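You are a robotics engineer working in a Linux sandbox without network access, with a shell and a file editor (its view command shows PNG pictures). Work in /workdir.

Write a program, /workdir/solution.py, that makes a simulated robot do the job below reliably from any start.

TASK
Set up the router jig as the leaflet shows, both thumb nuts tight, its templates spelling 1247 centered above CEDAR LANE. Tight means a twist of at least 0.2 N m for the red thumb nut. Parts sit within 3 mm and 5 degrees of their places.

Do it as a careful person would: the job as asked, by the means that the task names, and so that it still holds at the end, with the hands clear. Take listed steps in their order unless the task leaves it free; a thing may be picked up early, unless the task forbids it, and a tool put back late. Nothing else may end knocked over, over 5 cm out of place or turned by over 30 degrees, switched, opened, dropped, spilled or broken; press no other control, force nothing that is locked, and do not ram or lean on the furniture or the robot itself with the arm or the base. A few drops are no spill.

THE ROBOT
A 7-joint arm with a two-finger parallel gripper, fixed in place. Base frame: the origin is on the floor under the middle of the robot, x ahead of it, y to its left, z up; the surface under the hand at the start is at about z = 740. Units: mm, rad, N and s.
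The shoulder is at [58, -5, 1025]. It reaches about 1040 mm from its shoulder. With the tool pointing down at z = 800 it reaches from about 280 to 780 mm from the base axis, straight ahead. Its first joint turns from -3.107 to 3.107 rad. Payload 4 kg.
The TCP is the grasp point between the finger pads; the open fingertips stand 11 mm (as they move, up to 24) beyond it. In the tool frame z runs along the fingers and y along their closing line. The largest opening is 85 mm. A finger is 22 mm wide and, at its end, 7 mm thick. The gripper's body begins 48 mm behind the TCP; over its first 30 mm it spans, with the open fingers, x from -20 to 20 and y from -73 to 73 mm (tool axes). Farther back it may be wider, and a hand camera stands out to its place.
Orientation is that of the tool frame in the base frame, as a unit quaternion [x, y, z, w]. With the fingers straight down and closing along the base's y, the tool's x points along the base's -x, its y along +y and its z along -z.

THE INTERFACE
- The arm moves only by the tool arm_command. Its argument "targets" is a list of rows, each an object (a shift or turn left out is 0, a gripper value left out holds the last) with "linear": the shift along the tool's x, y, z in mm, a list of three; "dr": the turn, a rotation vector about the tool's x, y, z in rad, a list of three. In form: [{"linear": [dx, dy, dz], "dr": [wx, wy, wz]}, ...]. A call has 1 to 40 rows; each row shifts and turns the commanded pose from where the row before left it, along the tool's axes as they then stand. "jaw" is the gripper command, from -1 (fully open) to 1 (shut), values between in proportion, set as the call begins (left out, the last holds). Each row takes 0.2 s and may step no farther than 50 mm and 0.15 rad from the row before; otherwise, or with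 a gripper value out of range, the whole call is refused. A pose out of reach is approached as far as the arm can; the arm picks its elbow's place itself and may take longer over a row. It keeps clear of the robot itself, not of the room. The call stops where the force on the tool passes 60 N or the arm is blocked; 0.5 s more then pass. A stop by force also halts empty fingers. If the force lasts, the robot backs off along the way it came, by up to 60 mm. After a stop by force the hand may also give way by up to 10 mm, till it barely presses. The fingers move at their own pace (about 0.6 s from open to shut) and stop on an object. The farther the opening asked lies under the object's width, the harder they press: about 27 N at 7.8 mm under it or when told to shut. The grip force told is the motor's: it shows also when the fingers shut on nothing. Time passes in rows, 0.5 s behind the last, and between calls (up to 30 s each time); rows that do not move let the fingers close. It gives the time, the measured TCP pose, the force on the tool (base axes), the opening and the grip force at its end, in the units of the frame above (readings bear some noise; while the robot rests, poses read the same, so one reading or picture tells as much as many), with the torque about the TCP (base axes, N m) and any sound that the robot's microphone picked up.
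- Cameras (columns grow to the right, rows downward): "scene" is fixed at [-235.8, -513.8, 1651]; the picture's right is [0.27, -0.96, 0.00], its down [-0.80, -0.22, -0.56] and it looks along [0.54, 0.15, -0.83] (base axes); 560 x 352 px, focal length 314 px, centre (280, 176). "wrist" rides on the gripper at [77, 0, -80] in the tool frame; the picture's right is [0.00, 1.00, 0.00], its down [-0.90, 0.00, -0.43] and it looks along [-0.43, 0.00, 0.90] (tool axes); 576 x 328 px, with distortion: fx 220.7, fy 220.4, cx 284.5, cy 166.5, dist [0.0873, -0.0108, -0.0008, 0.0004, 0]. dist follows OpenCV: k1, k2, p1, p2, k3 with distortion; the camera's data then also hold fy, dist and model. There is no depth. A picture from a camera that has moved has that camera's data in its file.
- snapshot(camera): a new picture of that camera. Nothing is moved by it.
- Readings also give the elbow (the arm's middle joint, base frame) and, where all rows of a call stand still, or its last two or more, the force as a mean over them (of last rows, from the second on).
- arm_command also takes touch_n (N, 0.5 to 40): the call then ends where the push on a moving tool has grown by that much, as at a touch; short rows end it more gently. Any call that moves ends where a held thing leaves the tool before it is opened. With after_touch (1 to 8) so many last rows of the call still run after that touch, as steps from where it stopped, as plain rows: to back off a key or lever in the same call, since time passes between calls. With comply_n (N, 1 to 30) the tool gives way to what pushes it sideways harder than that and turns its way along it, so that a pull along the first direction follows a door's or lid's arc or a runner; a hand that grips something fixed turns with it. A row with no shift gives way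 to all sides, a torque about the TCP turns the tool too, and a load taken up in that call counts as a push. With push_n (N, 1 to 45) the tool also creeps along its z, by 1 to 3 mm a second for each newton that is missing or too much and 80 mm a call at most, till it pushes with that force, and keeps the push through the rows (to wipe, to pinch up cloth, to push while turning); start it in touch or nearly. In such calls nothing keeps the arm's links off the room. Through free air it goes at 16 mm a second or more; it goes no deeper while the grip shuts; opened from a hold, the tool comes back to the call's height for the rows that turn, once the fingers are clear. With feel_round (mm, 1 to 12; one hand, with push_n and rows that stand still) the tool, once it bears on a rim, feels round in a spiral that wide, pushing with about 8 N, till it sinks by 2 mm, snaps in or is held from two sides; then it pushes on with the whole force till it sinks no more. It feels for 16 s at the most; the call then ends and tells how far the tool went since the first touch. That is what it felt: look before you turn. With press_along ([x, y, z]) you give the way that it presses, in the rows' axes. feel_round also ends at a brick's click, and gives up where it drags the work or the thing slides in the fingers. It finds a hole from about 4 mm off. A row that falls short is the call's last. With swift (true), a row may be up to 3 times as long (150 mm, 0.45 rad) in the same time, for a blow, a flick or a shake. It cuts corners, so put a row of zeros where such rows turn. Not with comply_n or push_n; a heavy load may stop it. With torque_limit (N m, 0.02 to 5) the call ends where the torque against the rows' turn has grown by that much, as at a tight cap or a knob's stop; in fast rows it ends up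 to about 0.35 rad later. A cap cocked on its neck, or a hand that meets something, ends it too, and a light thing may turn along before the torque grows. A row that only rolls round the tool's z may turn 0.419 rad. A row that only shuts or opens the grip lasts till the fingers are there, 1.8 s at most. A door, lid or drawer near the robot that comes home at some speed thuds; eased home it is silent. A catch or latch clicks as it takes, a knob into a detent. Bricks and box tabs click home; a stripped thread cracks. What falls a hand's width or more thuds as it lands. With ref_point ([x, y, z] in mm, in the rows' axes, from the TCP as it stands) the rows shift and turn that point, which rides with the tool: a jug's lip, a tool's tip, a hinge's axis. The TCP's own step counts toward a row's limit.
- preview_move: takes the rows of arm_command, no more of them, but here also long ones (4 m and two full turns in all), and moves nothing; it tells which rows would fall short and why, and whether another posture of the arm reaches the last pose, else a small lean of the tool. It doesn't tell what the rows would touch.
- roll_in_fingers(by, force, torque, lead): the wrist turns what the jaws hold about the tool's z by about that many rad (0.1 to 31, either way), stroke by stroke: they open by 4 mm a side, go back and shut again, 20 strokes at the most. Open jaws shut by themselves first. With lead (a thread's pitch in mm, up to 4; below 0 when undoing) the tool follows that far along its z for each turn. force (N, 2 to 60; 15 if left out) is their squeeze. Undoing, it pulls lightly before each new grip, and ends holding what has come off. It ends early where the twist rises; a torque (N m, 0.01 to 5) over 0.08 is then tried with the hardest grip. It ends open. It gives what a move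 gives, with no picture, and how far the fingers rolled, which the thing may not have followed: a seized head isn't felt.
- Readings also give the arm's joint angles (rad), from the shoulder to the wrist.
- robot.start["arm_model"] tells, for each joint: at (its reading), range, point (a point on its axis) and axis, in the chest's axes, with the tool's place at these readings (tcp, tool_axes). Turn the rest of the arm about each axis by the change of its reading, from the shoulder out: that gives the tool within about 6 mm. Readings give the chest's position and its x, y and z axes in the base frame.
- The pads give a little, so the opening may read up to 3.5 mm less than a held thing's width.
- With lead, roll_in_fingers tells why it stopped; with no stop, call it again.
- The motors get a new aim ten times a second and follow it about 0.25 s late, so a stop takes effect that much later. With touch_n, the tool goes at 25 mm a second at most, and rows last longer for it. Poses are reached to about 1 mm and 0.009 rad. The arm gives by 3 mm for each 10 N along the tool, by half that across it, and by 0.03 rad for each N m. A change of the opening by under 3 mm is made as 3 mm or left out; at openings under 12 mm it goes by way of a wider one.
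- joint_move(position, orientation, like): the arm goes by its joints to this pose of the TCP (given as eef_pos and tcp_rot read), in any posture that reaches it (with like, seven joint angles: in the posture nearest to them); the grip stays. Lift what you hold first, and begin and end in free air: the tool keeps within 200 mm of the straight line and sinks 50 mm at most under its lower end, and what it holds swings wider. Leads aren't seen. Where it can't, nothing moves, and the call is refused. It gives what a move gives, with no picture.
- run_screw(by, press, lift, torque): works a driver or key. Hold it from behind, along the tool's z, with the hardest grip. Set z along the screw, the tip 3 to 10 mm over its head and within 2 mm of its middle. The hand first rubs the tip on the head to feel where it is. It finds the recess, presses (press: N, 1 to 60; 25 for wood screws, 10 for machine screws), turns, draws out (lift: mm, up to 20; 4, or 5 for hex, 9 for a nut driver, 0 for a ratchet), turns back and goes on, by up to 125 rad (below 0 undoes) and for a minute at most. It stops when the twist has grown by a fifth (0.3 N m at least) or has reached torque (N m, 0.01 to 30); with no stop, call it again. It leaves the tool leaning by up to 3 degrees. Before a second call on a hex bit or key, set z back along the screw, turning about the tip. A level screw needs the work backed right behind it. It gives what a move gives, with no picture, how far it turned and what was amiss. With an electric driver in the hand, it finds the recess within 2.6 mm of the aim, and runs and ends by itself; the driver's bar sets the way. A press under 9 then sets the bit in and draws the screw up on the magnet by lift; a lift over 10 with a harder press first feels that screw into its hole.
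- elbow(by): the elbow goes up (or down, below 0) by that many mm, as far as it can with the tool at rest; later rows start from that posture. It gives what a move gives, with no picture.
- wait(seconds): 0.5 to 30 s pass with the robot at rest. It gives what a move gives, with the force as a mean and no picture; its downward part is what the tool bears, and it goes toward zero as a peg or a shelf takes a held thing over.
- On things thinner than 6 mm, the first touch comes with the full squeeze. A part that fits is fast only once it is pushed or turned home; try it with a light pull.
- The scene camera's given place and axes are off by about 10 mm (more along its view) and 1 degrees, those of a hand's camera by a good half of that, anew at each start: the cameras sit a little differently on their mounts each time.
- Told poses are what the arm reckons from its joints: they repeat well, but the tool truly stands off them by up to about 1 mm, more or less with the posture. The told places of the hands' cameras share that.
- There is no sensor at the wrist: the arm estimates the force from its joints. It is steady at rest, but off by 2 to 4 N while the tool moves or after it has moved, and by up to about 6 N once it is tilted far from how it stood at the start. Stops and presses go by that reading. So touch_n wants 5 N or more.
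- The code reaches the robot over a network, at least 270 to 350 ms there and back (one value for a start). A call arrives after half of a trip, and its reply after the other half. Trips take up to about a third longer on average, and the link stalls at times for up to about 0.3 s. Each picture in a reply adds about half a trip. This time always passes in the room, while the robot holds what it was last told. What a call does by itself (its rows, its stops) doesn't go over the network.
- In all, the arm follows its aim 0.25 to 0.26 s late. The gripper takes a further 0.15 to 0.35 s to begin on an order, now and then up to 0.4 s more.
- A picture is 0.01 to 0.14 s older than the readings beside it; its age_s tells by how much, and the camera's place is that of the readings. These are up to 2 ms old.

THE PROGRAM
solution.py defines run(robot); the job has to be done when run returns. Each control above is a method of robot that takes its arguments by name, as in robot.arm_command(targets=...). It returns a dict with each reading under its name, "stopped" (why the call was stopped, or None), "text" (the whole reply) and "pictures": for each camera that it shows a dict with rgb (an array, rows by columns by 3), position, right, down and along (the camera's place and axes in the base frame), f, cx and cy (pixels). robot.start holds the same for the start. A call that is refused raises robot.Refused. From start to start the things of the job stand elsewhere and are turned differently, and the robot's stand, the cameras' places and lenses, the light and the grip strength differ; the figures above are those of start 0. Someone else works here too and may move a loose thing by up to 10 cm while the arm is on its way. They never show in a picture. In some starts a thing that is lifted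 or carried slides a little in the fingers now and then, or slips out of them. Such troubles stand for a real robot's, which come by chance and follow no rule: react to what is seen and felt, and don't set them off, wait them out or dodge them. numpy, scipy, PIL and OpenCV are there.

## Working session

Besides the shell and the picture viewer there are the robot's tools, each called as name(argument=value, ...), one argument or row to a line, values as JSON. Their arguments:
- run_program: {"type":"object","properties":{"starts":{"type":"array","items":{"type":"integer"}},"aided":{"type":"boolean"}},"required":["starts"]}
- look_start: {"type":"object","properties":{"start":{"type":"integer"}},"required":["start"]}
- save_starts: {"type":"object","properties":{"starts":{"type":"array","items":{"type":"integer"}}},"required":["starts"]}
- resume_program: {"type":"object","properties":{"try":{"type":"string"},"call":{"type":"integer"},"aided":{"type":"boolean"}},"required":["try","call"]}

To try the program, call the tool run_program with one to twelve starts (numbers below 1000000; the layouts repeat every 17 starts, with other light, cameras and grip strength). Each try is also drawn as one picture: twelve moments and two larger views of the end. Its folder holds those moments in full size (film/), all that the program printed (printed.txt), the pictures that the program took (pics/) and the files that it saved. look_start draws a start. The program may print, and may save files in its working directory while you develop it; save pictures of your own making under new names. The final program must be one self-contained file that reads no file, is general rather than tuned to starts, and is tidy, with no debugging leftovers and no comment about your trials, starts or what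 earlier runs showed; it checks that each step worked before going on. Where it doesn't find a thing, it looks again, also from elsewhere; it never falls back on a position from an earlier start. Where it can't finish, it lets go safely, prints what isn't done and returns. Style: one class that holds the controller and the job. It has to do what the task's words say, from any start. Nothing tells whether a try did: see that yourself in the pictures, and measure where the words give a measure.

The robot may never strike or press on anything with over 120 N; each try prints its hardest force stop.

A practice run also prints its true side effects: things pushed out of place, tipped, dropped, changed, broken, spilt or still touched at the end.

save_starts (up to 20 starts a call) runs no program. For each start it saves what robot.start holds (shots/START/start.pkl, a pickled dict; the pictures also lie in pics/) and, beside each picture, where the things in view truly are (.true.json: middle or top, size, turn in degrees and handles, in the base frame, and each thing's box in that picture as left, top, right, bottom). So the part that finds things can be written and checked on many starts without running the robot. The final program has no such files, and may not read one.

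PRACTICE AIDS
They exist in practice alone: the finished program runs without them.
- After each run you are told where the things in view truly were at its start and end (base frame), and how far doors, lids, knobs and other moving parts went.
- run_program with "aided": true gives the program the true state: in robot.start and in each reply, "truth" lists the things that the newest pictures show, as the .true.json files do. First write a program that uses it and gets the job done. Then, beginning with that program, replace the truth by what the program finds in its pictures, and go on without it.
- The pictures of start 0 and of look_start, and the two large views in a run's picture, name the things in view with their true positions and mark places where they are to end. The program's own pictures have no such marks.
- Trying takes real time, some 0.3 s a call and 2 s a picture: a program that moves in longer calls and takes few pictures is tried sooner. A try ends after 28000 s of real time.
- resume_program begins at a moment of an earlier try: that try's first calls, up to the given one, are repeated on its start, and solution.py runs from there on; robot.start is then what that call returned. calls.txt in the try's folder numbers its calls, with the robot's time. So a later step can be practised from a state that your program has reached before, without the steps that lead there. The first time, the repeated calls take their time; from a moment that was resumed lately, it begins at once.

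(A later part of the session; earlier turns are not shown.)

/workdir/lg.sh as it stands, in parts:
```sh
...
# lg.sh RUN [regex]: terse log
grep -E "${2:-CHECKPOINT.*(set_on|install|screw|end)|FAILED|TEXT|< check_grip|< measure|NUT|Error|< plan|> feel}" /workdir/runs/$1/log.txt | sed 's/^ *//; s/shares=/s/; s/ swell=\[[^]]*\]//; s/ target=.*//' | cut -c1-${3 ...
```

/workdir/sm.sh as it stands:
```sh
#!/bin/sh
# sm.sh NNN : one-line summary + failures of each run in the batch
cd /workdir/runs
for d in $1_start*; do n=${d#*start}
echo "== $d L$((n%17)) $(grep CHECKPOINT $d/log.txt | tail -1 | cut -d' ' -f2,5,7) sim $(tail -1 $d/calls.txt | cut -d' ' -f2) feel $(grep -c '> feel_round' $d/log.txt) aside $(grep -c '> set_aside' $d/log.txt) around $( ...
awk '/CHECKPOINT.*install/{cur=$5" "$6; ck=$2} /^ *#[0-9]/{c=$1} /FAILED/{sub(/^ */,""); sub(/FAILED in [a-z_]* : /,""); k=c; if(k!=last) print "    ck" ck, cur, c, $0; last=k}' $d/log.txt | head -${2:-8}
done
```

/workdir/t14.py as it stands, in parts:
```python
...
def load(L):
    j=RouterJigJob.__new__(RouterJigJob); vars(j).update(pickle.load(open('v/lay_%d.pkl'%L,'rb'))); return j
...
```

run_program(
  starts=[117,118,108,102,105,103,128,104,112,106],
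)

```text
start 117: the program ran to its end; ended at 1227 s after 402 calls; force stops 0; side effects: pressed on rack with the arm or base; picture: runs/022_start117/film.png
truly, at the start (base frame, mm): router jig bed middle [467.0, -357.0, 775.0], turned -135.0 degrees; narrow pin rail middle [289.0, -204.0, 764.0], turned -133.0 degrees; wide pin rail middle [326.0, -239.0, 764.0], turned -133.0 degrees; narrow pin rail middle [364.0, -274.0, 764.0], turned -133.0 degrees; clamp bar middle [852.0, -101.0, 753.0], turned 149.0 degrees; clamp bar middle [238.0, -711.0, 753.0], turned -64.0 degrees; number one template middle [668.0, -38.0, 753.0], turned -133.0 degrees; number two template middle [311.0, -616.0, 753.0], turned -79.0 degrees; number four template middle [541.0, -6.0, 753.0], turned 166.0 degrees; number seven template middle [101.0, -587.0, 753.0], turned -134.0 degrees; letter c template middle [83.0, -487.0, 753.0], turned -134.0 degrees; letter e template middle [611.0, 108.0, 750.0], turned 56.0 degrees; letter d template middle [203.0, -603.0, 753.0], turned -24.0 degrees; letter a template middle [677.0, -152.0, 753.0], turned -54.0 degrees; letter r template middle [124.0, -444.0, 753.0], turned -134.0 degrees; letter l template middle [608.0, 18.0, 753.0], turned -133.0 degrees
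truly, at the end (base frame, mm): router jig bed middle [468.0, -357.0, 775.0], turned -135.0 degrees; narrow pin rail middle [425.0, -315.0, 787.0], turned -135.0 degrees; wide pin rail middle [468.0, -357.0, 787.0], turned -135.0 degrees; narrow pin rail middle [510.0, -400.0, 787.0], turned -135.0 degrees; clamp bar middle [613.0, -213.0, 794.0], turned 45.0 degrees; clamp bar middle [323.0, -502.0, 794.0], turned 45.0 degrees; number one template middle [533.0, -346.0, 794.0], turned -135.0 degrees; number two template middle [508.0, -372.0, 794.0], turned -135.0 degrees; number four template middle [482.0, -397.0, 794.0], turned -135.0 degrees; number seven template middle [101.0, -587.0, 753.0], turned -134.0 degrees; letter c template middle [83.0, -487.0, 753.0], turned -134.0 degrees; letter e template middle [611.0, 108.0, 750.0], turned 56.0 degrees; letter d template middle [203.0, -603.0, 753.0], turned -24.0 degrees; letter a template middle [677.0, -152.0, 753.0], turned -54.0 degrees; letter r template middle [124.0, -444.0, 753.0], turned -134.0 degrees; letter l template middle [608.0, 18.0, 753.0], turned -133.0 degrees
Stopped, as a move was stopped: stopped in row 2: the arm was blocked (forearm on something outside); the commanded pose is now the measured one. Not done: digit 7, letter C, letter E, letter D, letter A, letter R, letter L, letter A, letter N, letter E.

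start 118: the program ran to its end; ended at 633 s after 301 calls; force stops 0; side effects: none; picture: runs/022_start118/film.png
truly, at the start (base frame, mm): router jig bed middle [538.0, -357.0, 775.0], turned -135.0 degrees; narrow pin rail middle [372.0, -191.0, 764.0], turned -135.0 degrees; wide pin rail middle [408.0, -227.0, 764.0], turned -135.0 degrees; narrow pin rail middle [510.0, -217.0, 762.0], turned -136.0 degrees; clamp bar middle [834.0, -151.0, 753.0], turned 135.0 degrees; clamp bar middle [369.0, -671.0, 749.0], turned 135.0 degrees; number one template middle [723.0, -40.0, 753.0], turned -135.0 degrees; number two template middle [264.0, -504.0, 753.0], turned -137.0 degrees; number four template middle [597.0, -44.0, 753.0], turned 46.0 degrees; number seven template middle [175.0, -609.0, 753.0], turned -138.0 degrees; letter c template middle [164.0, -486.0, 753.0], turned -137.0 degrees; letter e template middle [744.0, 89.0, 750.0], turned -148.0 degrees; letter d template middle [314.0, -586.0, 753.0], turned -64.0 degrees; letter a template middle [740.0, -142.0, 753.0], turned -135.0 degrees; letter r template middle [207.0, -445.0, 753.0], turned -137.0 degrees; letter l template middle [650.0, 69.0, 753.0], turned -117.0 degrees
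truly, at the end (base frame, mm): router jig bed middle [538.0, -357.0, 775.0], turned -135.0 degrees; narrow pin rail middle [496.0, -314.0, 787.0], turned -135.0 degrees; wide pin rail middle [539.0, -357.0, 787.0], turned -135.0 degrees; narrow pin rail middle [581.0, -399.0, 787.0], turned -135.0 degrees; clamp bar middle [684.0, -212.0, 794.0], turned 45.0 degrees; clamp bar middle [433.0, -624.0, 752.0], turned 111.0 degrees; number one template middle [723.0, -40.0, 753.0], turned -135.0 degrees; number two template middle [264.0, -504.0, 753.0], turned -137.0 degrees; number four template middle [597.0, -44.0, 753.0], turned 46.0 degrees; number seven template middle [175.0, -609.0, 753.0], turned -138.0 degrees; letter c template middle [164.0, -486.0, 753.0], turned -137.0 degrees; letter e template middle [744.0, 89.0, 750.0], turned -148.0 degrees; letter d template middle [314.0, -586.0, 753.0], turned -64.0 degrees; letter a template middle [740.0, -142.0, 753.0], turned -135.0 degrees; letter r template middle [207.0, -445.0, 753.0], turned -137.0 degrees; letter l template middle [650.0, 69.0, 753.0], turned -117.0 degrees
Stopped, as it is nowhere to be seen. Not done: clamp bar, thumb nut, thumb nut, digit 1, digit 2, digit 4, digit 7, letter C, letter E, letter D, letter A, letter R, letter L, letter A, letter N, letter E.

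start 108: the program ran to its end; ended at 2305 s after 780 calls; force stops 0; side effects: none; picture: runs/022_start108/film.png
truly, at the start (base frame, mm): router jig bed middle [413.0, -365.0, 775.0], turned -135.0 degrees; narrow pin rail middle [213.0, -198.0, 764.0], turned -136.0 degrees; wide pin rail middle [248.0, -234.0, 764.0], turned -136.0 degrees; narrow pin rail middle [284.0, -271.0, 764.0], turned -136.0 degrees; clamp bar middle [755.0, -112.0, 753.0], turned -74.0 degrees; clamp bar middle [190.0, -653.0, 753.0], turned 135.0 degrees; number one template middle [582.0, -40.0, 753.0], turned -135.0 degrees; number two template middle [122.0, -500.0, 753.0], turned -135.0 degrees; number four template middle [432.0, -32.0, 751.0], turned 40.0 degrees; number seven template middle [0.0, -561.0, 753.0], turned -126.0 degrees; letter c template middle [22.0, -484.0, 753.0], turned -135.0 degrees; letter e template middle [561.0, 107.0, 753.0], turned 131.0 degrees; letter d template middle [50.0, -620.0, 753.0], turned 148.0 degrees; letter a template middle [598.0, -142.0, 753.0], turned -135.0 degrees; letter r template middle [64.0, -442.0, 753.0], turned -135.0 degrees; letter l template middle [482.0, 18.0, 753.0], turned 175.0 degrees
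truly, at the end (base frame, mm): router jig bed middle [409.0, -362.0, 775.0], turned -133.0 degrees; narrow pin rail middle [366.0, -321.0, 787.0], turned -134.0 degrees; wide pin rail middle [410.0, -361.0, 787.0], turned -134.0 degrees; narrow pin rail middle [453.0, -402.0, 787.0], turned -134.0 degrees; clamp bar middle [551.0, -214.0, 794.0], turned -134.0 degrees; clamp bar middle [247.0, -234.0, 753.0], turned -166.0 degrees; number one template middle [582.0, -40.0, 753.0], turned -135.0 degrees; number two template middle [122.0, -500.0, 753.0], turned -135.0 degrees; number four template middle [432.0, -32.0, 751.0], turned 40.0 degrees; number seven template middle [0.0, -561.0, 753.0], turned -126.0 degrees; letter c template middle [22.0, -484.0, 753.0], turned -135.0 degrees; letter e template middle [561.0, 107.0, 753.0], turned 131.0 degrees; letter d template middle [50.0, -620.0, 753.0], turned 148.0 degrees; letter a template middle [598.0, -142.0, 753.0], turned -135.0 degrees; letter r template middle [64.0, -442.0, 753.0], turned -135.0 degrees; letter l template middle [482.0, 18.0, 753.0], turned 175.0 degrees
Stopped, as it does not go onto its pegs. Not done: clamp bar, clamp bar, thumb nut, thumb nut, digit 1, digit 2, digit 4, digit 7, letter C, letter E, letter D, letter A, letter R, letter L, letter A, letter N, letter E.

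start 102: the program ran to its end; ended at 1600 s after 490 calls; force stops 0; side effects: none; picture: runs/022_start102/film.png
truly, at the start (base frame, mm): router jig bed middle [397.0, -357.0, 775.0], turned -135.0 degrees; narrow pin rail middle [230.0, -191.0, 764.0], turned -135.0 degrees; wide pin rail middle [266.0, -227.0, 764.0], turned -135.0 degrees; narrow pin rail middle [303.0, -263.0, 764.0], turned -135.0 degrees; clamp bar middle [692.0, -151.0, 753.0], turned 135.0 degrees; clamp bar middle [186.0, -658.0, 753.0], turned 137.0 degrees; number one template middle [582.0, -40.0, 753.0], turned -135.0 degrees; number two template middle [113.0, -508.0, 753.0], turned -133.0 degrees; number four template middle [455.0, -37.0, 753.0], turned 155.0 degrees; number seven template middle [31.0, -596.0, 753.0], turned -133.0 degrees; letter c template middle [29.0, -500.0, 753.0], turned 46.0 degrees; letter e template middle [566.0, 60.0, 753.0], turned -135.0 degrees; letter d template middle [153.0, -594.0, 753.0], turned -78.0 degrees; letter a template middle [598.0, -142.0, 753.0], turned -135.0 degrees; letter r template middle [53.0, -452.0, 753.0], turned -133.0 degrees; letter l template middle [487.0, 57.0, 751.0], turned -159.0 degrees
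truly, at the end (base frame, mm): router jig bed middle [395.0, -358.0, 775.0], turned -135.0 degrees; narrow pin rail middle [353.0, -315.0, 787.0], turned -135.0 degrees; wide pin rail middle [395.0, -358.0, 787.0], turned -135.0 degrees; narrow pin rail middle [437.0, -399.0, 787.0], turned -135.0 degrees; clamp bar middle [541.0, -213.0, 794.0], turned 45.0 degrees; clamp bar middle [250.0, -502.0, 794.0], turned -135.0 degrees; number one template middle [582.0, -41.0, 753.0], turned -135.0 degrees; number two template middle [113.0, -508.0, 753.0], turned -133.0 degrees; number four template middle [455.0, -37.0, 753.0], turned 155.0 degrees; number seven template middle [31.0, -596.0, 753.0], turned -133.0 degrees; letter c template middle [29.0, -500.0, 753.0], turned 46.0 degrees; letter e template middle [566.0, 60.0, 753.0], turned -135.0 degrees; letter d template middle [153.0, -594.0, 753.0], turned -78.0 degrees; letter a template middle [598.0, -142.0, 753.0], turned -135.0 degrees; letter r template middle [53.0, -452.0, 753.0], turned -133.0 degrees; letter l template middle [486.0, 56.0, 751.0], turned -159.0 degrees
Stopped, as it does not get tight. Not done: thumb nut, thumb nut, digit 1, digit 2, digit 4, digit 7, letter C, letter E, letter D, letter A, letter R, letter L, letter A, letter N, letter E.

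start 105: the program ran to its end; ended at 1156 s after 387 calls; force stops 0; side effects: none; picture: runs/022_start105/film.png
truly, at the start (base frame, mm): router jig bed middle [397.0, -357.0, 775.0], turned -135.0 degrees; narrow pin rail middle [214.0, -197.0, 764.0], turned -132.0 degrees; wide pin rail middle [252.0, -231.0, 764.0], turned -132.0 degrees; narrow pin rail middle [290.0, -265.0, 764.0], turned -132.0 degrees; clamp bar middle [692.0, -151.0, 753.0], turned 135.0 degrees; clamp bar middle [204.0, -688.0, 752.0], turned 115.0 degrees; number one template middle [582.0, -40.0, 753.0], turned -135.0 degrees; number two template middle [122.0, -500.0, 753.0], turned -135.0 degrees; number four template middle [482.0, -25.0, 753.0], turned -135.0 degrees; number seven template middle [-9.0, -567.0, 753.0], turned -31.0 degrees; letter c template middle [22.0, -484.0, 753.0], turned -135.0 degrees; letter e template middle [589.0, 71.0, 753.0], turned -55.0 degrees; letter d template middle [163.0, -600.0, 753.0], turned 41.0 degrees; letter a template middle [591.0, -149.0, 753.0], turned -67.0 degrees; letter r template middle [64.0, -442.0, 753.0], turned -135.0 degrees; letter l template middle [489.0, 55.0, 752.0], turned 49.0 degrees
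truly, at the end (base frame, mm): router jig bed middle [397.0, -357.0, 775.0], turned -135.0 degrees; narrow pin rail middle [355.0, -315.0, 787.0], turned -135.0 degrees; wide pin rail middle [397.0, -358.0, 787.0], turned -135.0 degrees; narrow pin rail middle [440.0, -400.0, 787.0], turned -135.0 degrees; clamp bar middle [543.0, -213.0, 794.0], turned 45.0 degrees; number one template middle [582.0, -40.0, 753.0], turned -135.0 degrees; number two template middle [122.0, -500.0, 753.0], turned -135.0 degrees; number four template middle [482.0, -25.0, 753.0], turned -135.0 degrees; number seven template middle [-9.0, -567.0, 753.0], turned -31.0 degrees; letter c template middle [22.0, -484.0, 753.0], turned -135.0 degrees; letter e template middle [589.0, 71.0, 753.0], turned -55.0 degrees; letter d template middle [163.0, -600.0, 753.0], turned 41.0 degrees; letter a template middle [591.0, -149.0, 753.0], turned -67.0 degrees; letter r template middle [64.0, -442.0, 753.0], turned -135.0 degrees; letter l template middle [489.0, 55.0, 752.0], turned 49.0 degrees; letter a template middle [80.0, -542.0, 753.0], turned -135.0 degrees
Stopped, as it does not get tight. Not done: thumb nut, thumb nut, digit 1, digit 2, digit 4, digit 7, letter C, letter E, letter D, letter A, letter R, letter L, letter A, letter N, letter E.

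start 103: the program ran to its end; ended at 1013 s after 485 calls; force stops 0; side effects: none; picture: runs/022_start103/film.png
truly, at the start (base frame, mm): router jig bed middle [483.0, 78.0, 775.0], turned -90.0 degrees; narrow pin rail middle [258.0, 82.0, 764.0], turned -90.0 degrees; wide pin rail middle [309.0, 83.0, 764.0], turned -90.0 degrees; narrow pin rail middle [360.0, 83.0, 764.0], turned -90.0 degrees; clamp bar middle [554.0, 541.0, 752.0], turned -177.0 degrees; clamp bar middle [546.0, -288.0, 753.0], turned 178.0 degrees; number one template middle [390.0, 433.0, 753.0], turned -90.0 degrees; number two template middle [406.0, -222.0, 753.0], turned 97.0 degrees; number four template middle [308.0, 373.0, 753.0], turned -90.0 degrees; number seven template middle [504.0, -293.0, 753.0], turned -4.0 degrees; letter c template middle [299.0, -243.0, 753.0], turned -158.0 degrees; letter e template middle [289.0, 537.0, 751.0], turned -66.0 degrees; letter d template middle [475.0, -225.0, 753.0], turned -92.0 degrees; letter a template middle [473.0, 373.0, 753.0], turned -90.0 degrees; letter r template middle [381.0, -347.0, 753.0], turned -57.0 degrees; letter l template middle [308.0, 433.0, 753.0], turned -90.0 degrees
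truly, at the end (base frame, mm): router jig bed middle [481.0, 77.0, 775.0], turned -89.0 degrees; narrow pin rail middle [422.0, 77.0, 787.0], turned -89.0 degrees; wide pin rail middle [481.0, 78.0, 787.0], turned -89.0 degrees; narrow pin rail middle [541.0, 78.0, 787.0], turned -89.0 degrees; clamp bar middle [479.0, 283.0, 794.0], turned -90.0 degrees; clamp bar middle [483.0, -128.0, 794.0], turned 91.0 degrees; number one template middle [390.0, 433.0, 753.0], turned -90.0 degrees; number two template middle [406.0, -222.0, 753.0], turned 97.0 degrees; number four template middle [308.0, 373.0, 753.0], turned -90.0 degrees; number seven template middle [503.0, -293.0, 753.0], turned -4.0 degrees; letter c template middle [299.0, -243.0, 753.0], turned -158.0 degrees; letter e template middle [289.0, 537.0, 751.0], turned -66.0 degrees; letter d template middle [475.0, -225.0, 753.0], turned -92.0 degrees; letter a template middle [473.0, 373.0, 753.0], turned -90.0 degrees; letter r template middle [381.0, -347.0, 753.0], turned -57.0 degrees; letter l template middle [308.0, 433.0, 753.0], turned -90.0 degrees
Stopped, as it is no longer where it was. Not done: thumb nut, thumb nut, digit 1, digit 2, digit 4, digit 7, letter C, letter E, letter D, letter A, letter R, letter L, letter A, letter N, letter E.

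start 128: the program ran to its end; ended at 1817 s after 615 calls; force stops 0; side effects: none; picture: runs/022_start128/film.png
truly, at the start (base frame, mm): router jig bed middle [326.0, -428.0, 775.0], turned -135.0 degrees; narrow pin rail middle [140.0, -270.0, 764.0], turned -134.0 degrees; wide pin rail middle [177.0, -305.0, 764.0], turned -134.0 degrees; narrow pin rail middle [214.0, -340.0, 764.0], turned -134.0 degrees; clamp bar middle [621.0, -221.0, 753.0], turned 135.0 degrees; clamp bar middle [174.0, -720.0, 752.0], turned 95.0 degrees; number one template middle [511.0, -111.0, 753.0], turned -135.0 degrees; number two template middle [51.0, -571.0, 753.0], turned -135.0 degrees; number four template middle [411.0, -96.0, 753.0], turned -135.0 degrees; number seven template middle [-33.0, -655.0, 753.0], turned -135.0 degrees; letter c template middle [-49.0, -555.0, 753.0], turned -135.0 degrees; letter e template middle [496.0, -11.0, 753.0], turned -135.0 degrees; letter d template middle [72.0, -788.0, 753.0], turned 41.0 degrees; letter a template middle [527.0, -212.0, 753.0], turned -135.0 degrees; letter r template middle [-31.0, -497.0, 753.0], turned 37.0 degrees; letter l template middle [417.0, -10.0, 751.0], turned -116.0 degrees
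truly, at the end (base frame, mm): router jig bed middle [319.0, -412.0, 775.0], turned -139.0 degrees; narrow pin rail middle [281.0, -366.0, 787.0], turned -139.0 degrees; wide pin rail middle [320.0, -412.0, 787.0], turned -139.0 degrees; narrow pin rail middle [359.0, -457.0, 787.0], turned -139.0 degrees; clamp bar middle [475.0, -279.0, 794.0], turned 41.0 degrees; clamp bar middle [164.0, -546.0, 794.0], turned -139.0 degrees; number one template middle [511.0, -111.0, 753.0], turned -135.0 degrees; number two template middle [51.0, -571.0, 753.0], turned -135.0 degrees; number four template middle [411.0, -96.0, 753.0], turned -135.0 degrees; number seven template middle [-33.0, -655.0, 753.0], turned -135.0 degrees; letter c template middle [-49.0, -555.0, 753.0], turned -135.0 degrees; letter e template middle [496.0, -11.0, 753.0], turned -135.0 degrees; letter d template middle [72.0, -788.0, 753.0], turned 41.0 degrees; letter a template middle [527.0, -212.0, 753.0], turned -135.0 degrees; letter r template middle [-31.0, -497.0, 753.0], turned 37.0 degrees; letter l template middle [417.0, -10.0, 751.0], turned -116.0 degrees
Stopped, as a move was stopped: stopped in row 5: the held thing left the tool; the commanded pose is now the measured one. Not done: thumb nut, digit 1, digit 2, digit 4, digit 7, letter C, letter E, letter D, letter A, letter R, letter L, letter A, letter N, letter E.

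start 104: the program ran to its end; ended at 1552 s after 652 calls; force stops 0; side effects: none; picture: runs/022_start104/film.png
truly, at the start (base frame, mm): router jig bed middle [397.0, -428.0, 775.0], turned -135.0 degrees; narrow pin rail middle [365.0, -125.0, 763.0], turned 44.0 degrees; wide pin rail middle [273.0, -281.0, 764.0], turned -138.0 degrees; narrow pin rail middle [307.0, -319.0, 764.0], turned -138.0 degrees; clamp bar middle [692.0, -221.0, 753.0], turned 135.0 degrees; clamp bar middle [159.0, -782.0, 753.0], turned -162.0 degrees; number one template middle [582.0, -111.0, 753.0], turned -135.0 degrees; number two template middle [108.0, -562.0, 753.0], turned -131.0 degrees; number four template middle [482.0, -95.0, 753.0], turned -135.0 degrees; number seven template middle [77.0, -687.0, 753.0], turned 60.0 degrees; letter c template middle [7.0, -554.0, 753.0], turned -131.0 degrees; letter e template middle [594.0, 20.0, 752.0], turned -90.0 degrees; letter d template middle [142.0, -631.0, 753.0], turned 129.0 degrees; letter a template middle [598.0, -212.0, 753.0], turned -135.0 degrees; letter r template middle [46.0, -509.0, 753.0], turned -131.0 degrees; letter l template middle [524.0, -53.0, 753.0], turned -135.0 degrees
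truly, at the end (base frame, mm): router jig bed middle [396.0, -428.0, 775.0], turned -135.0 degrees; narrow pin rail middle [354.0, -385.0, 787.0], turned 45.0 degrees; wide pin rail middle [397.0, -428.0, 787.0], turned -135.0 degrees; narrow pin rail middle [439.0, -470.0, 787.0], turned -135.0 degrees; clamp bar middle [542.0, -283.0, 794.0], turned 45.0 degrees; clamp bar middle [252.0, -574.0, 794.0], turned -135.0 degrees; number one template middle [462.0, -417.0, 794.0], turned -135.0 degrees; number two template middle [436.0, -443.0, 794.0], turned -135.0 degrees; number four template middle [411.0, -468.0, 794.0], turned -135.0 degrees; number seven template middle [386.0, -494.0, 794.0], turned -135.0 degrees; letter c template middle [484.0, -286.0, 794.0], turned -135.0 degrees; letter e template middle [459.0, -312.0, 794.0], turned -135.0 degrees; letter d template middle [433.0, -337.0, 794.0], turned -135.0 degrees; letter a template middle [306.0, -464.0, 794.0], turned -135.0 degrees; letter r template middle [383.0, -388.0, 794.0], turned -135.0 degrees; letter l template middle [331.0, -439.0, 794.0], turned -135.0 degrees
The jig is set up: 1247 above CEDAR LANE, both nuts tight.

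start 112: the program ran to its end; ended at 1178 s after 358 calls; force stops 0; side effects: none; picture: runs/022_start112/film.png
truly, at the start (base frame, mm): router jig bed middle [432.0, -393.0, 775.0], turned -135.0 degrees; narrow pin rail middle [279.0, -218.0, 764.0], turned -137.0 degrees; wide pin rail middle [314.0, -256.0, 764.0], turned -137.0 degrees; narrow pin rail middle [348.0, -293.0, 764.0], turned -137.0 degrees; clamp bar middle [774.0, -191.0, 752.0], turned -100.0 degrees; clamp bar middle [260.0, -693.0, 753.0], turned 156.0 degrees; number one template middle [617.0, -76.0, 753.0], turned -135.0 degrees; number two template middle [174.0, -539.0, 753.0], turned 126.0 degrees; number four template middle [473.0, -23.0, 750.0], turned 160.0 degrees; number seven template middle [73.0, -620.0, 753.0], turned -135.0 degrees; letter c template middle [57.0, -520.0, 753.0], turned -135.0 degrees; letter e template middle [613.0, 73.0, 751.0], turned 124.0 degrees; letter d template middle [216.0, -594.0, 753.0], turned -135.0 degrees; letter a template middle [634.0, -177.0, 753.0], turned -135.0 degrees; letter r template middle [100.0, -477.0, 753.0], turned -135.0 degrees; letter l template middle [559.0, -18.0, 753.0], turned -135.0 degrees
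truly, at the end (base frame, mm): router jig bed middle [432.0, -392.0, 775.0], turned -135.0 degrees; narrow pin rail middle [390.0, -350.0, 787.0], turned -135.0 degrees; wide pin rail middle [433.0, -392.0, 787.0], turned -135.0 degrees; narrow pin rail middle [475.0, -434.0, 787.0], turned -135.0 degrees; clamp bar middle [576.0, -247.0, 794.0], turned -135.0 degrees; clamp bar middle [288.0, -537.0, 794.0], turned -135.0 degrees; number one template middle [617.0, -76.0, 753.0], turned -135.0 degrees; number two template middle [174.0, -539.0, 753.0], turned 126.0 degrees; number four template middle [473.0, -23.0, 750.0], turned 160.0 degrees; number seven template middle [73.0, -620.0, 753.0], turned -135.0 degrees; letter e template middle [613.0, 73.0, 751.0], turned 124.0 degrees; letter d template middle [216.0, -594.0, 753.0], turned -135.0 degrees; letter a template middle [634.0, -177.0, 753.0], turned -135.0 degrees; letter r template middle [100.0, -477.0, 753.0], turned -135.0 degrees; letter l template middle [559.0, -18.0, 753.0], turned -135.0 degrees; letter n template middle [702.0, -9.0, 751.0], turned 158.0 degrees
Stopped, as it does not get tight. Not done: thumb nut, thumb nut, digit 1, digit 2, digit 4, digit 7, letter C, letter E, letter D, letter A, letter R, letter L, letter A, letter N, letter E.

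start 106: the program ran to its end; ended at 1791 s after 686 calls; force stops 1, the hardest at 63 N; side effects: none; picture: runs/022_start106/film.png
truly, at the start (base frame, mm): router jig bed middle [483.0, 78.0, 775.0], turned -90.0 degrees; narrow pin rail middle [258.0, 64.0, 764.0], turned -91.0 degrees; wide pin rail middle [309.0, 64.0, 764.0], turned -91.0 degrees; narrow pin rail middle [360.0, 63.0, 764.0], turned -91.0 degrees; clamp bar middle [550.0, 499.0, 753.0], turned 172.0 degrees; clamp bar middle [546.0, -277.0, 753.0], turned -180.0 degrees; number one template middle [390.0, 433.0, 753.0], turned -90.0 degrees; number two template middle [358.0, -208.0, 753.0], turned 171.0 degrees; number four template middle [308.0, 373.0, 753.0], turned -90.0 degrees; number seven template middle [390.0, -337.0, 753.0], turned -90.0 degrees; letter c template middle [287.0, -258.0, 753.0], turned -116.0 degrees; letter e template middle [260.0, 490.0, 753.0], turned -75.0 degrees; letter d template middle [471.0, -286.0, 753.0], turned -74.0 degrees; letter a template middle [520.0, 342.0, 753.0], turned -100.0 degrees; letter r template middle [462.0, -210.0, 753.0], turned 33.0 degrees; letter l template middle [308.0, 433.0, 753.0], turned -90.0 degrees
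truly, at the end (base frame, mm): router jig bed middle [483.0, 78.0, 775.0], turned -90.0 degrees; narrow pin rail middle [423.0, 78.0, 787.0], turned -90.0 degrees; wide pin rail middle [483.0, 79.0, 787.0], turned -90.0 degrees; narrow pin rail middle [542.0, 78.0, 787.0], turned -90.0 degrees; clamp bar middle [482.0, 284.0, 794.0], turned 90.0 degrees; clamp bar middle [482.0, -127.0, 794.0], turned 90.0 degrees; number one template middle [521.0, 132.0, 794.0], turned -90.0 degrees; number two template middle [521.0, 96.0, 794.0], turned -90.0 degrees; number four template middle [521.0, 60.0, 794.0], turned -90.0 degrees; number seven template middle [521.0, 24.0, 794.0], turned -90.0 degrees; letter c template middle [444.0, 241.0, 794.0], turned -90.0 degrees; letter e template middle [444.0, 204.0, 794.0], turned -90.0 degrees; letter d template middle [444.0, 168.0, 794.0], turned -90.0 degrees; letter a template middle [444.0, -12.0, 794.0], turned -90.0 degrees; letter r template middle [444.0, 97.0, 794.0], turned -90.0 degrees; letter l template middle [444.0, 25.0, 794.0], turned -90.0 degrees
The jig is set up: 1247 above CEDAR LANE, both nuts tight.
```

```bash
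cd /workdir && sed -i 's/cur=$5" "$6/cur=$4" "$5/' sm.sh && ./sm.sh 022 7 | cut -c1-170
```

```text
== 022_start102 L0 490 1646s 100s sim 1600.3 feel 6 aside 2 around 11: Stopped, as it does not get tight. Not done: thumb nut, thumb nut, digit 1, digit 2, digit 4, digit
    ck168 [<clamp bar #199 it does not go onto its pegs
    ck168 [<clamp bar #233 a move was stopped: the arm fell short
    ck238 [<thumb nut #279 a move was stopped: stopped in row 4: the held thing left the tool; the commanded pose is now the measured one
    ck238 [<thumb nut #295 a move was stopped: stopped in row 5: the held thing left the tool; the commanded pose is now the measured one
    ck238 [<thumb nut #311 a move was stopped: stopped in row 5: the held thing left the tool; the commanded pose is now the measured one
    ck238 [<thumb nut #325 a move was stopped: stopped in row 5: the held thing left the tool; the commanded pose is now the measured one
    ck238 [<thumb nut #342 a move was stopped: stopped in row 1: the held thing left the tool; the commanded pose is now the measured one
== 022_start103 L1 485 1012s 78s sim 1012.9 feel 11 aside 0 around 10: Stopped, as it is no longer where it was. Not done: thumb nut, thumb nut, digit 1, digit 2, digit 4
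    ck170 [<thumb nut #203 the fingers did not close on it
    ck170 [<thumb nut #215 the fingers did not close on it
    ck170 [<thumb nut #228 a move was stopped: stopped in row 5: the held thing left the tool; the commanded pose is now the measured one
    ck170 [<thumb nut #245 a move was stopped: stopped in row 5: the held thing left the tool; the commanded pose is now the measured one
    ck170 [<thumb nut #283 it is no longer where it was
    ck170 [<thumb nut #291 it is no longer where it was
    ck170 [<thumb nut #299 it is no longer where it was
== 022_start104 L2 652 1435s 90s sim 1552.1 feel 1 aside 1 around 2: The jig is set up: 1247 above CEDAR LANE, both nuts tight.
    ck136 [<clamp bar #155 it is not seen in the fingers
    ck453 [<letter D #466 it is no longer where it was
    ck532 [<letter L #549 a move was stopped: stopped in row 5: the held thing left the tool; the commanded pose is now the measured one
== 022_start105 L3 387 1084s 65s sim 1156.2 feel 1 aside 0 around 4: Stopped, as it does not get tight. Not done: thumb nut, thumb nut, digit 1, digit 2, digit 4, digit 7
    ck70 [<narrow rail #83 a move was stopped: stopped in row 6: the held thing left the tool; the commanded pose is now the measured one
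    ck70 [<narrow rail #98 the fingers did not close on it
    ck70 [<narrow rail #111 the fingers did not close on it
    ck70 [<narrow rail #121 it is no longer where it was
    ck70 [<narrow rail #131 the fingers met something
    ck70 [<narrow rail #143 the fingers met something
    ck70 [<narrow rail #155 the fingers met something
== 022_start106 L4 684 1626s 111s sim 1791.1 feel 1 aside 0 around 1: The jig is set up: 1247 above CEDAR LANE, both nuts tight.
    ck317 [<digit 2 #343 it is no longer where it was
    ck390 [<digit 7 #393 a move was stopped: the arm fell short
    ck390 [<digit 7 #396 a move was stopped: the arm fell short
== 022_start108 L6 780 2675s 38s sim 2305.3 feel 73 aside 18 around 1: Stopped, as it does not go onto its pegs. Not done: clamp bar, clamp bar, thumb nut, thumb nut, dig
    ck122 [<clamp bar #152 it is no longer where it was
    ck122 [<clamp bar #183 it is not seen in the fingers
    ck122 [<clamp bar #224 it does not go onto its pegs
    ck122 [<clamp bar #258 it does not go onto its pegs
    ck122 [<clamp bar #292 it does not go onto its pegs
    ck122 [<clamp bar #328 it does not go onto its pegs
    ck122 [<clamp bar #364 it does not go onto its pegs
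== 022_start112 L10 358 1103s 53s sim 1178.3 feel 1 aside 0 around 1: Stopped, as it does not get tight. Not done: thumb nut, thumb nut, digit 1, digit 2, digit 4, digit 
    ck196 [<narrow rail #209 it is no longer where it was
    ck284 [<thumb nut #357 it does not get tight
== 022_start117 L15 402 1058s 62s sim 1227.2 feel 0 aside 0 around 1: Stopped, as a move was stopped: stopped in row 2: the arm was blocked (forearm on something outside)
    ck150 [<clamp bar #163 the fingers did not close on it
    ck150 [<clamp bar #172 it is no longer where it was
    ck379 [<digit 7 #382 a move was stopped: stopped in row 3: the arm was blocked (forearm on something outside); the commanded pose is now the measured one
    ck379 [<digit 7 #383 a move was stopped: stopped in row 2: the arm was blocked (forearm on something outside); the commanded pose is now the measured one
    ck379 [<digit 7 #384 a move was stopped: stopped in row 2: the arm was blocked (forearm on something outside); the commanded pose is now the measured one
    ck379 [<digit 7 #385 a move was stopped: stopped in row 2: the arm was blocked (forearm on something outside); the commanded pose is now the measured one
    ck379 [<digit 7 #386 a move was stopped: stopped in row 1: the arm was blocked (forearm on something outside); the commanded pose is now the measured one
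== 022_start118 L16 301 540s 91s sim 632.8 feel 0 aside 0 around 1: Stopped, as it is nowhere to be seen. Not done: clamp bar, thumb nut, thumb nut, digit 1, digit 2, dig
    ck150 [<clamp bar #187 a move was stopped: the held thing left the tool; the commanded pose is now the measured one
    ck150 [<clamp bar #300 it is nowhere to be seen
== 022_start128 L9 615 1710s 135s sim 1817.3 feel 0 aside 0 around 19: Stopped, as a move was stopped: stopped in row 5: the held thing left the tool; the commanded pose 
    ck190 [<thumb nut #264 it is no longer where it was
    ck278 [<thumb nut #331 it is no longer where it was
    ck278 [<thumb nut #342 the fingers did not close on it
    ck278 [<thumb nut #355 a move was stopped: stopped in row 5: the held thing left the tool; the commanded pose is now the measured one
    ck278 [<thumb nut #371 it is no longer where it was
    ck278 [<thumb nut #382 a move was stopped: stopped in row 5: the held thing left the tool; the commanded pose is now the measured one
    ck278 [<thumb nut #397 a move was stopped: stopped in row 5: the held thing left the tool; the commanded pose is now the measured one
```

```bash
cd /workdir && sed -n '/CHECKPOINT 284/,$p' runs/022_start112/log.txt | sed 's/^ *//; s/shares=/s/; s/ target=.*//' | grep -v -E "^(< note|> note|> measure|> locate|#[0-9]+ snap|> settle|< settle)" | cut -c1-200 | head -75
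```

```text
CHECKPOINT 284 install [<thumb nut
> install [<thumb nut
> find [thumb nut, None, (576.85 -247.90 814.33 y-135.00 t0.00)]
< find  <thumb nut (728.42 -74.36 768.14 y-28.71 t0.00)> 
#285 532s joint_move  -> [671.3, -89.3, 838.6] F[0.2, -2.3, -1.2] T[0.26, 0.0, -0.06] w85.2 q3 0.03 q7 -0.45 
#287 534s arm_command[3]  -> [681.7, -1.0, 838.3] F[0.7, -1.1, -0.7] T[-0.04, 0.03, -0.02] w85.2 q3 0.06 q7 -0.59 
< measure  <(731.45 -71.17 764.51 y83.72 t0.00) score=0.58 s[0.   1.   0.74]> 
< locate   (-439.29 -15.63 -13.82 yaw -141.29 pitch 0.00 roll -0.00)
> plan [<thumb nut (731.45 -71.17 764.51 y83.72 t0.00)>, (576.85 -247.90 814.33 y-135.00 t0.00)]
< plan  <hold=(0.00 -0.00 15.25 y-120.00 t180.00) opening=33 depth=8.50 cost=0.12
> pick [<thumb nut (731.45 -71.17 764.51 y83.72 t0.00)>, <hold=(0.00 -0.00 15.25 y-120.00 t180.00) opening=33 depth=8.50 cost=0.12
> approach [<thumb nut (731.45 -71.17 764.51 y83.72 t0.00)>, <hold=(0.00 -0.00 15.25 y-120.00 t180.00) opening=33 depth=8.50 cost=0.12
#289 537s arm_command[1]  -> [681.9, -0.6, 850.9] F[1.5, -0.6, -1.7] T[-0.1, 0.05, 0.03] w85.2 q3 0.06 q7 -0.59 
#290 539s arm_command[6] {'jaw': 0.22} -> [731.7, -71.4, 819.6] F[0.8, -1.3, 1.8] T[0.2, -0.01, 0.04] w33.2 q3 0.03 q7 -0.51 
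< fit thumb nut <(731.63 -71.53 764.51 y83.72 t0.00) score=0.73 s[0.   1.   0.73]> 
#292 540s arm_command[2]  -> [731.1, -71.5, 796.5] F[1.6, 0.0, -0.1] T[-0.1, 0.06, 0.11] w33.2 q3 0.03 q7 -0.51 
#293 542s arm_command[6] {'touch_n': 6.0} -> [731.9, -72.2, 780.2] F[0.5, -1.8, 1.5] T[0.15, -0.02, 0.11] w33.2 q3 0.03 q7 -0.51 
#294 544s arm_command[1] {'jaw': 1.0} -> [732.0, -72.2, 780.3] F[0.6, -1.8, 1.3] T[0.15, -0.02, 0.11] w25.7 q3 0.03 q7 -0.51 
#295 546s arm_command[8]  -> [732.5, -72.0, 856.4] F[1.3, -1.6, -1.7] T[0.18, 0.32, 0.03] w25.7 q3 0.04 q7 -0.51 
CHECKPOINT 295 insert [(576.85 -247.90 814.33 y75.00 t0.00), 12.00] real 463s cpu 46s
> insert [(576.85 -247.90 814.33 y75.00 t0.00), 12.00, 8.00]
> line_up [(576.85 -247.90 814.33 y75.00 t0.00), 12.00]
#296 549s arm_command[9]  -> [577.3, -249.2, 847.3] F[1.3, -0.4, 1.5] T[-0.05, 0.1, 0.05] w25.7 q3 0.03 q7 -0.32 
> check_grip []
< fit thumb nut <(576.47 -248.44 831.05 y75.10 t0.07) score=0.88 s[0.   1.   0.88]> 
< check_grip   grip (-0.47 -0.06 -16.15 yaw 120.19 pitch -0.07 roll 0.05) in jig (-204.34 0.76 52.81 yaw -149.84 pitch -0.07 roll 0.05)
#298 551s arm_command[5]  -> [577.4, -248.5, 847.1] F[0.5, -0.1, -0.7] T[-0.05, 0.13, -0.11] w25.7 q3 0.03 q7 -0.32 
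#299 553s arm_command[5]  -> [577.1, -248.1, 847.1] F[1.4, 0.5, 0.6] T[-0.02, 0.17, -0.03] w25.7 q3 0.03 q7 -0.32 
> lower [17.11]
#300 555s arm_command[7] {'touch_n': 6.0} -> [577.7, -248.6, 837.5] F[1.3, -1.3, 2.0] T[0.25, 0.03, 0.04] w25.7 q3 0.03 q7 -0.32 
TEXT stopped in row 7: TOUCH
> release []
#301 557s arm_command[1] {'jaw': 0.25} -> [576.6, -248.4, 837.6] F[0.5, -1.1, 1.5] T[0.26, 0.02, -0.02] w32.5 q3 0.03 q7 -0.32 
#302 558s arm_command[5]  -> [577.1, -248.2, 878.0] F[1.2, -2.3, 0.2] T[0.27, 0.06, -0.07] w32.5 q3 0.04 q7 -0.32 
> find [thumb nut, None, (576.85 -247.90 814.33 y-135.00 t0.00)]
< find  <thumb nut (577.34 -248.28 821.35 y75.16 t0.19)> 
#303 563s joint_move  -> [574.3, -231.2, 888.8] F[0.1, -1.6, 0.5] T[0.3, -0.1, -0.17] w32.5 q3 0.02 q7 -1.61 
#304 565s arm_command[1] {'jaw': -1.0} -> [574.2, -231.2, 888.6] F[0.2, -1.6, 0.6] T[0.31, -0.08, -0.18] w85.2 q3 0.02 q7 -1.61 
#306 567s arm_command[3]  -> [613.6, -150.9, 889.2] F[0.4, -0.7, -0.1] T[0.06, 0.03, -0.07] w85.2 q3 0.03 q7 -1.74 
< measure  <(577.05 -247.74 820.90 y-92.11 t0.01) score=0.77 s[0.   0.75 0.81]> 
< locate   (-205.26 0.03 42.57 yaw 42.88 pitch 0.01 roll 0.00)
CHECKPOINT 307 turn_nut [<thumb nut (577.05 -247.74 820.90 y-92.11 t0.01)>] real 479s cpu 47s
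> turn_nut [<thumb nut (577.05 -247.74 820.90 y-92.11 t0.01)>]
#308 575s joint_move  -> [577.5, -248.3, 851.7] F[0.1, 0.0, -0.3] T[-0.01, 0.02, -0.03] w85.2 q3 0.00 q7 0.00 
#309 577s arm_command[3] {'jaw': 0.13} -> [577.4, -247.4, 836.4] F[0.4, -1.1, 1.1] T[0.14, 0.0, 0.06] w37.2 q3 0.00 q7 0.00 
#310 578s arm_command[5]  -> [577.4, -247.9, 836.2] F[0.7, 0.7, 0.4] T[-0.05, 0.03, 0.18] w37.2 q3 0.00 q7 0.00 
#311 642s roll_in_fingers {'by': 31, 'lead': 1.0, 'torque': 0.4} -> [577.2, -247.8, 833.6] F[0.8, -1.1, 0.5] T[0.12, 0.04, 0.01] w38.4 q3 0.84 q7 -2.81 
TEXT mean force: [0.77, -1.2, 0.61] | fingers rolled: 15.882 | strokes: 6
#312 715s roll_in_fingers {'by': 31, 'lead': 1.0, 'torque': 0.4} -> [577.4, -247.5, 831.5] F[0.3, -0.5, 0.0] T[0.11, 0.01, -0.02] w36.4 q3 0.87 q7 -2.82 
TEXT mean force: [0.35, -0.5, -0.07] | fingers rolled: 15.708 | strokes: 6
#313 756s roll_in_fingers {'by': 31, 'lead': 1.0, 'torque': 0.4} -> [577.4, -247.2, 830.3] F[1.5, -1.7, 0.6] T[0.19, 0.21, -0.05] w36.7 q3 0.83 q7 -2.67 
TEXT mean force: [1.61, -1.74, 0.42] | fingers rolled: 5.585 | strokes: 4 | stopped: it turns too hard, or the strokes slip, at about 0.33 N m
#314 775s roll_in_fingers {'by': 2, 'lead': 1.0, 'torque': 0.4} -> [577.8, -247.1, 829.8] F[0.3, -1.5, 0.0] T[0.22, -0.01, 0.1] w37.2 q3 0.66 q7 -2.02 
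TEXT mean force: [0.67, -1.58, 0.2] | fingers rolled: 0.209 | strokes: 2 | stopped: the twist at the wrist rose to the torque asked for
#315 777s arm_command[5]  -> [576.9, -247.3, 870.4] F[0.9, -2.0, -0.7] T[0.24, 0.17, -0.14] w37.2 q3 0.68 q7 -2.04 
< turn_nut  False 
> find [thumb nut, None, (576.85 -247.90 814.33 y-135.00 t0.00)]
< find  <thumb nut (577.05 -247.74 820.90 y-92.11 t0.01)> 
#316 780s joint_move  -> [600.0, -147.8, 888.2] F[-0.3, -0.5, 0.4] T[-0.04, -0.23, 0.09] w37.2 q3 -0.02 q7 -1.57 
#317 782s arm_command[1] {'jaw': -1.0} -> [600.0, -147.9, 888.3] F[0.0, -0.8, 0.2] T[0.01, -0.2, 0.08] w84.8 q3 -0.02 q7 -1.57 
#319 784s arm_command[3]  -> [560.7, -229.2, 888.4] F[0.2, -0.8, 0.4] T[-0.01, 0.05, -0.01] w84.8 q3 -0.01 q7 -1.41 
< measure  <(577.05 -247.63 814.56 y51.30 t0.00) score=0.70 s[0.   0.81 0.72]> 
< locate   (-205.33 -0.05 36.23 yaw -173.70 pitch 0.00 roll -0.00)
CHECKPOINT 320 turn_nut [<thumb nut (577.05 -247.63 814.56 y51.30 t0.00)>] real 705s cpu 49s
> turn_nut [<thumb nut (577.05 -247.63 814.56 y51.30 t0.00)>]
#321 791s joint_move  -> [577.3, -247.8, 851.2] F[1.2, -0.9, 0.0] T[0.21, 0.21, 0.01] w84.8 q3 0.00 q7 0.00 
#322 792s arm_command[3] {'jaw': 0.13} -> [577.2, -247.6, 830.0] F[0.9, -0.5, -0.1] T[0.23, 0.28, -0.08] w36.7 q3 0.01 q7 0.00 
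#323 861s roll_in_fingers {'by': 31, 'lead': 1.0, 'torque': 0.4} -> [577.2, -247.6, 830.1] F[1.3, -0.6, 0.3] T[0.15, 0.25, 0.07] w36.7 q3 0.01 q7 0.29 
TEXT mean force: [1.45, -0.7, 0.25] | fingers rolled: 5.55 | strokes: 8
#324 911s roll_in_fingers {'by': 31, 'lead': 1.0, 'torque': 0.4} -> [577.8, -246.5, 830.2] F[0.5, -2.0, 0.3] T[0.29, 0.07, 0.08] w39.6 q3 0.51 q7 -1.44 
TEXT mean force: [0.55, -1.78, 0.3] | fingers rolled: 4.922 | strokes: 7 | stopped: the twist at the wrist rose to the torque asked for
#325 944s roll_in_fingers {'by': 2, 'lead': 1.0, 'torque': 0.4} -> [577.3, -247.1, 830.3] F[0.4, -0.3, -0.3] T[0.1, 0.1, 0.07] w36.7 q3 0.79 q7 -2.52 
TEXT mean force: [0.41, -0.18, -0.3] | fingers rolled: 2.007 | strokes: 5
#326 946s arm_command[5]  -> [576.9, -247.4, 871.1] F[-0.5, -1.1, -1.0] T[0.2, -0.1, 0.07] w36.7 q3 0.82 q7 -2.55 
< turn_nut  False 
```

```bash
cd /workdir && for d in runs/020_start111 runs/020_start115 runs/022_start1{02,04,05,06,12,17,28}; do echo $d; grep -A1 roll_in $d/log.txt | grep -v '^--' | paste - - | sed -E "s/^ *//; s/roll_in_fingers \{'by': ([0-9]+)[^}]*\}/by\1/; s/ F\[.*(q7 [-0-9.]+).*fingers rolled:/ r/; s/\| stopped: //; s/the twist at the wrist rose to the torque asked for/ROSE/; s/it turns too hard, or the strokes slip, at about/SLIP/; s/-> \[[^,]*,[^,]*, /z/; s/\| strokes: /s/" | cut -d' ' -f1,3- | head -16 | tr '\n' ';'; echo; done; python - <<'E'
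import json,glob
f=sorted(glob.glob('/workdir/shots/1/pics/*.true.json')+glob.glob('/workdir/shots/1/*.true.json'))
print(f)
d=json.load(open(f[0])); print(type(d), len(d)); 
for x in (d if isinstance(d,list) else d.get('things',[])):
    if 'nut' in str(x) or 'bed' in str(x): print(x)
E
```

```text
runs/020_start111
#216 by31 z835.2] r 16.057 s6;#217 by31 z834.9] r 15.708 s6;#218 by31 z834.4] r 6.51 s5 ROSE;#219 by2 z834.7] r 0.017 s2 ROSE;#248 by31 z835.0] r 15.882 s6;#249 by31 z833.4] r 12.566 s5;#250 by31 z832.5] r 8.849 s6 ROSE;#251 by2 z832.2] r 0.262 s2 ROSE;
runs/020_start115
#195 by31 z835.1] r 15.882 s6;#196 by31 z834.1] r 15.882 s6;#197 by31 z833.2] r 6.405 s5 ROSE;#198 by2 z833.3] r 0.017 s2 ROSE;#242 by31 z834.8] r 16.057 s6;#243 by31 z834.6] r 12.566 s5;#244 by31 z834.6] r 8.727 s6 SLIP 0.38 N m;#245 by2 z834.8] r 0.436 s2 ROSE;#254 by31 z829.0] r 0.192 s2 ROSE;#255 by2 z829.2] r 0.017 s2 ROSE;
runs/022_start102
#264 by31 z834.1] r 16.057 s6;#265 by31 z833.0] r 12.566 s5;#266 by31 z831.9] r 9.634 s7 ROSE;#267 by2 z832.0] r 2.007 s2;#373 by31 z830.7] r 0.838 s2 ROSE;#374 by2 z830.8] r 2.007 s2;#417 by31 z829.2] r 3.718 s5 ROSE;#418 by2 z829.3] r 2.007 s2;#474 by31 z829.4] r 9.791 s7;#475 by31 z829.3] r 6.248 s7;#476 by31 z829.5] r 0.035 s2 ROSE;#477 by2 z829.7] r 2.007 s2;#486 by31 z833.3] r 10.978 s8;#487 by31 z834.0] r 5.498 s5 ROSE;#488 by2 z834.0] r 2.007 s3;
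runs/022_start104
#231 by31 z833.0] r 15.882 s6;#232 by31 z831.3] r 15.708 s6;#233 by31 z830.2] r 7.208 s5 ROSE;#234 by2 z830.3] r 0.017 s2 ROSE;#270 by31 z834.9] r 15.708 s6;#271 by31 z833.4] r 15.882 s6;#272 by31 z832.2] r 6.51 s5 ROSE;#273 by2 z832.2] r 0.035 s2 ROSE;
runs/022_start105
#326 by31 z833.8] r 16.057 s6;#327 by31 z831.6] r 12.566 s5;#328 by31 z829.2] r 8.727 s5 SLIP 0.28 N m;#329 by2 z829.0] r 2.007 s2;#338 by31 z830.2] r 7.976 s5 ROSE;#339 by2 z830.5] r 2.007 s2;#348 by31 z828.5] r 3.927 s4 ROSE;#349 by2 z829.0] r 2.007 s2;#374 by31 z830.1] r 2.112 s3 ROSE;#375 by2 z830.3] r 2.007 s2;#384 by31 z830.3] r 11.153 s9 ROSE;#385 by2 z830.2] r 2.007 s2;
runs/022_start106
#228 by31 z834.6] r 16.057 s6;#229 by31 z834.3] r 15.708 s6;#230 by31 z834.5] r 7.191 s5 ROSE;#231 by2 z834.4] r 1.553 s4 ROSE;#263 by31 z834.8] r 16.232 s6;#264 by31 z834.3] r 15.708 s6;#265 by31 z834.0] r 5.585 s4 SLIP 0.37 N m;#266 by2 z839.3] r 1.588 s2 the grip shut on nothing;#275 by31 z831.3] r 3.91 s5 ROSE;#276 by2 z831.4] r 2.007 s2;#285 by31 z829.7] r 0.192 s2 ROSE;#286 by2 z829.6] r 0.017 s2 ROSE;
runs/022_start112
#311 by31 z833.6] r 15.882 s6;#312 by31 z831.5] r 15.708 s6;#313 by31 z830.3] r 5.585 s4 SLIP 0.33 N m;#314 by2 z829.8] r 0.209 s2 ROSE;#323 by31 z830.1] r 5.55 s8;#324 by31 z830.2] r 4.922 s7 ROSE;#325 by2 z830.3] r 2.007 s5;#334 by31 z829.2] r 6.946 s9 ROSE;#335 by2 z828.8] r 2.007 s2;#345 by31 z829.0] r 0.925 s2 ROSE;#346 by2 z829.2] r 2.007 s2;#355 by31 z829.1] r 5.917 s5 ROSE;#356 by2 z829.1] r 2.007 s3;
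runs/022_start117
#228 by31 z834.4] r 15.882 s6;#229 by31 z833.1] r 15.708 s6;#230 by31 z832.4] r 6.51 s5 ROSE;#231 by2 z832.6] r 0.017 s2 ROSE;#264 by31 z836.3] r 15.882 s6;#265 by31 z835.1] r 15.708 s6;#266 by31 z839.4] r 6.283 s3 the grip shut on nothing;#267 by2 z839.4] r 0.0 s0 the jaws are shut, and hold nothing;#276 by31 z830.6] r 0.192 s2 ROSE;#277 by2 z830.7] r 0.035 s2 ROSE;
runs/022_start128
#220 by31 z835.9] r 16.057 s6;#221 by31 z834.2] r 15.708 s6;#222 by31 z834.4] r 5.585 s4 SLIP 0.28 N m;#223 by2 z838.6] r 1.588 s3 the grip shut on nothing;#232 by31 z831.1] r 11.903 s6 ROSE;#233 by2 z831.6] r 2.007 s2;#248 by31 z830.0] r 4.381 s5 SLIP 0.32 N m;#249 by2 z830.3] r 2.007 s3;#271 by31 z830.4] r 9.093 s6 ROSE;#272 by2 z830.9] r 0.489 s2 ROSE;#314 by31 z834.9] r 15.882 s6;#315 by31 z833.8] r 15.708 s6;#316 by31 z833.5] r 8.954 s5 ROSE;#317 by2 z834.4] r 2.007 s3;
['/workdir/shots/1/pics/000_scene.true.json', '/workdir/shots/1/pics/000_wrist.true.json']
<class 'dict'> 2
{'name': 'router jig bed', 'centre': [483.0, 78.0, 775.0], 'size': [460.0, 190.0, 71.0], 'yaw': -90.0, 'tilt': 0, 'foot_top_z': [740.0, 811.0], 'box': [217, 96, 350, 215]}
```

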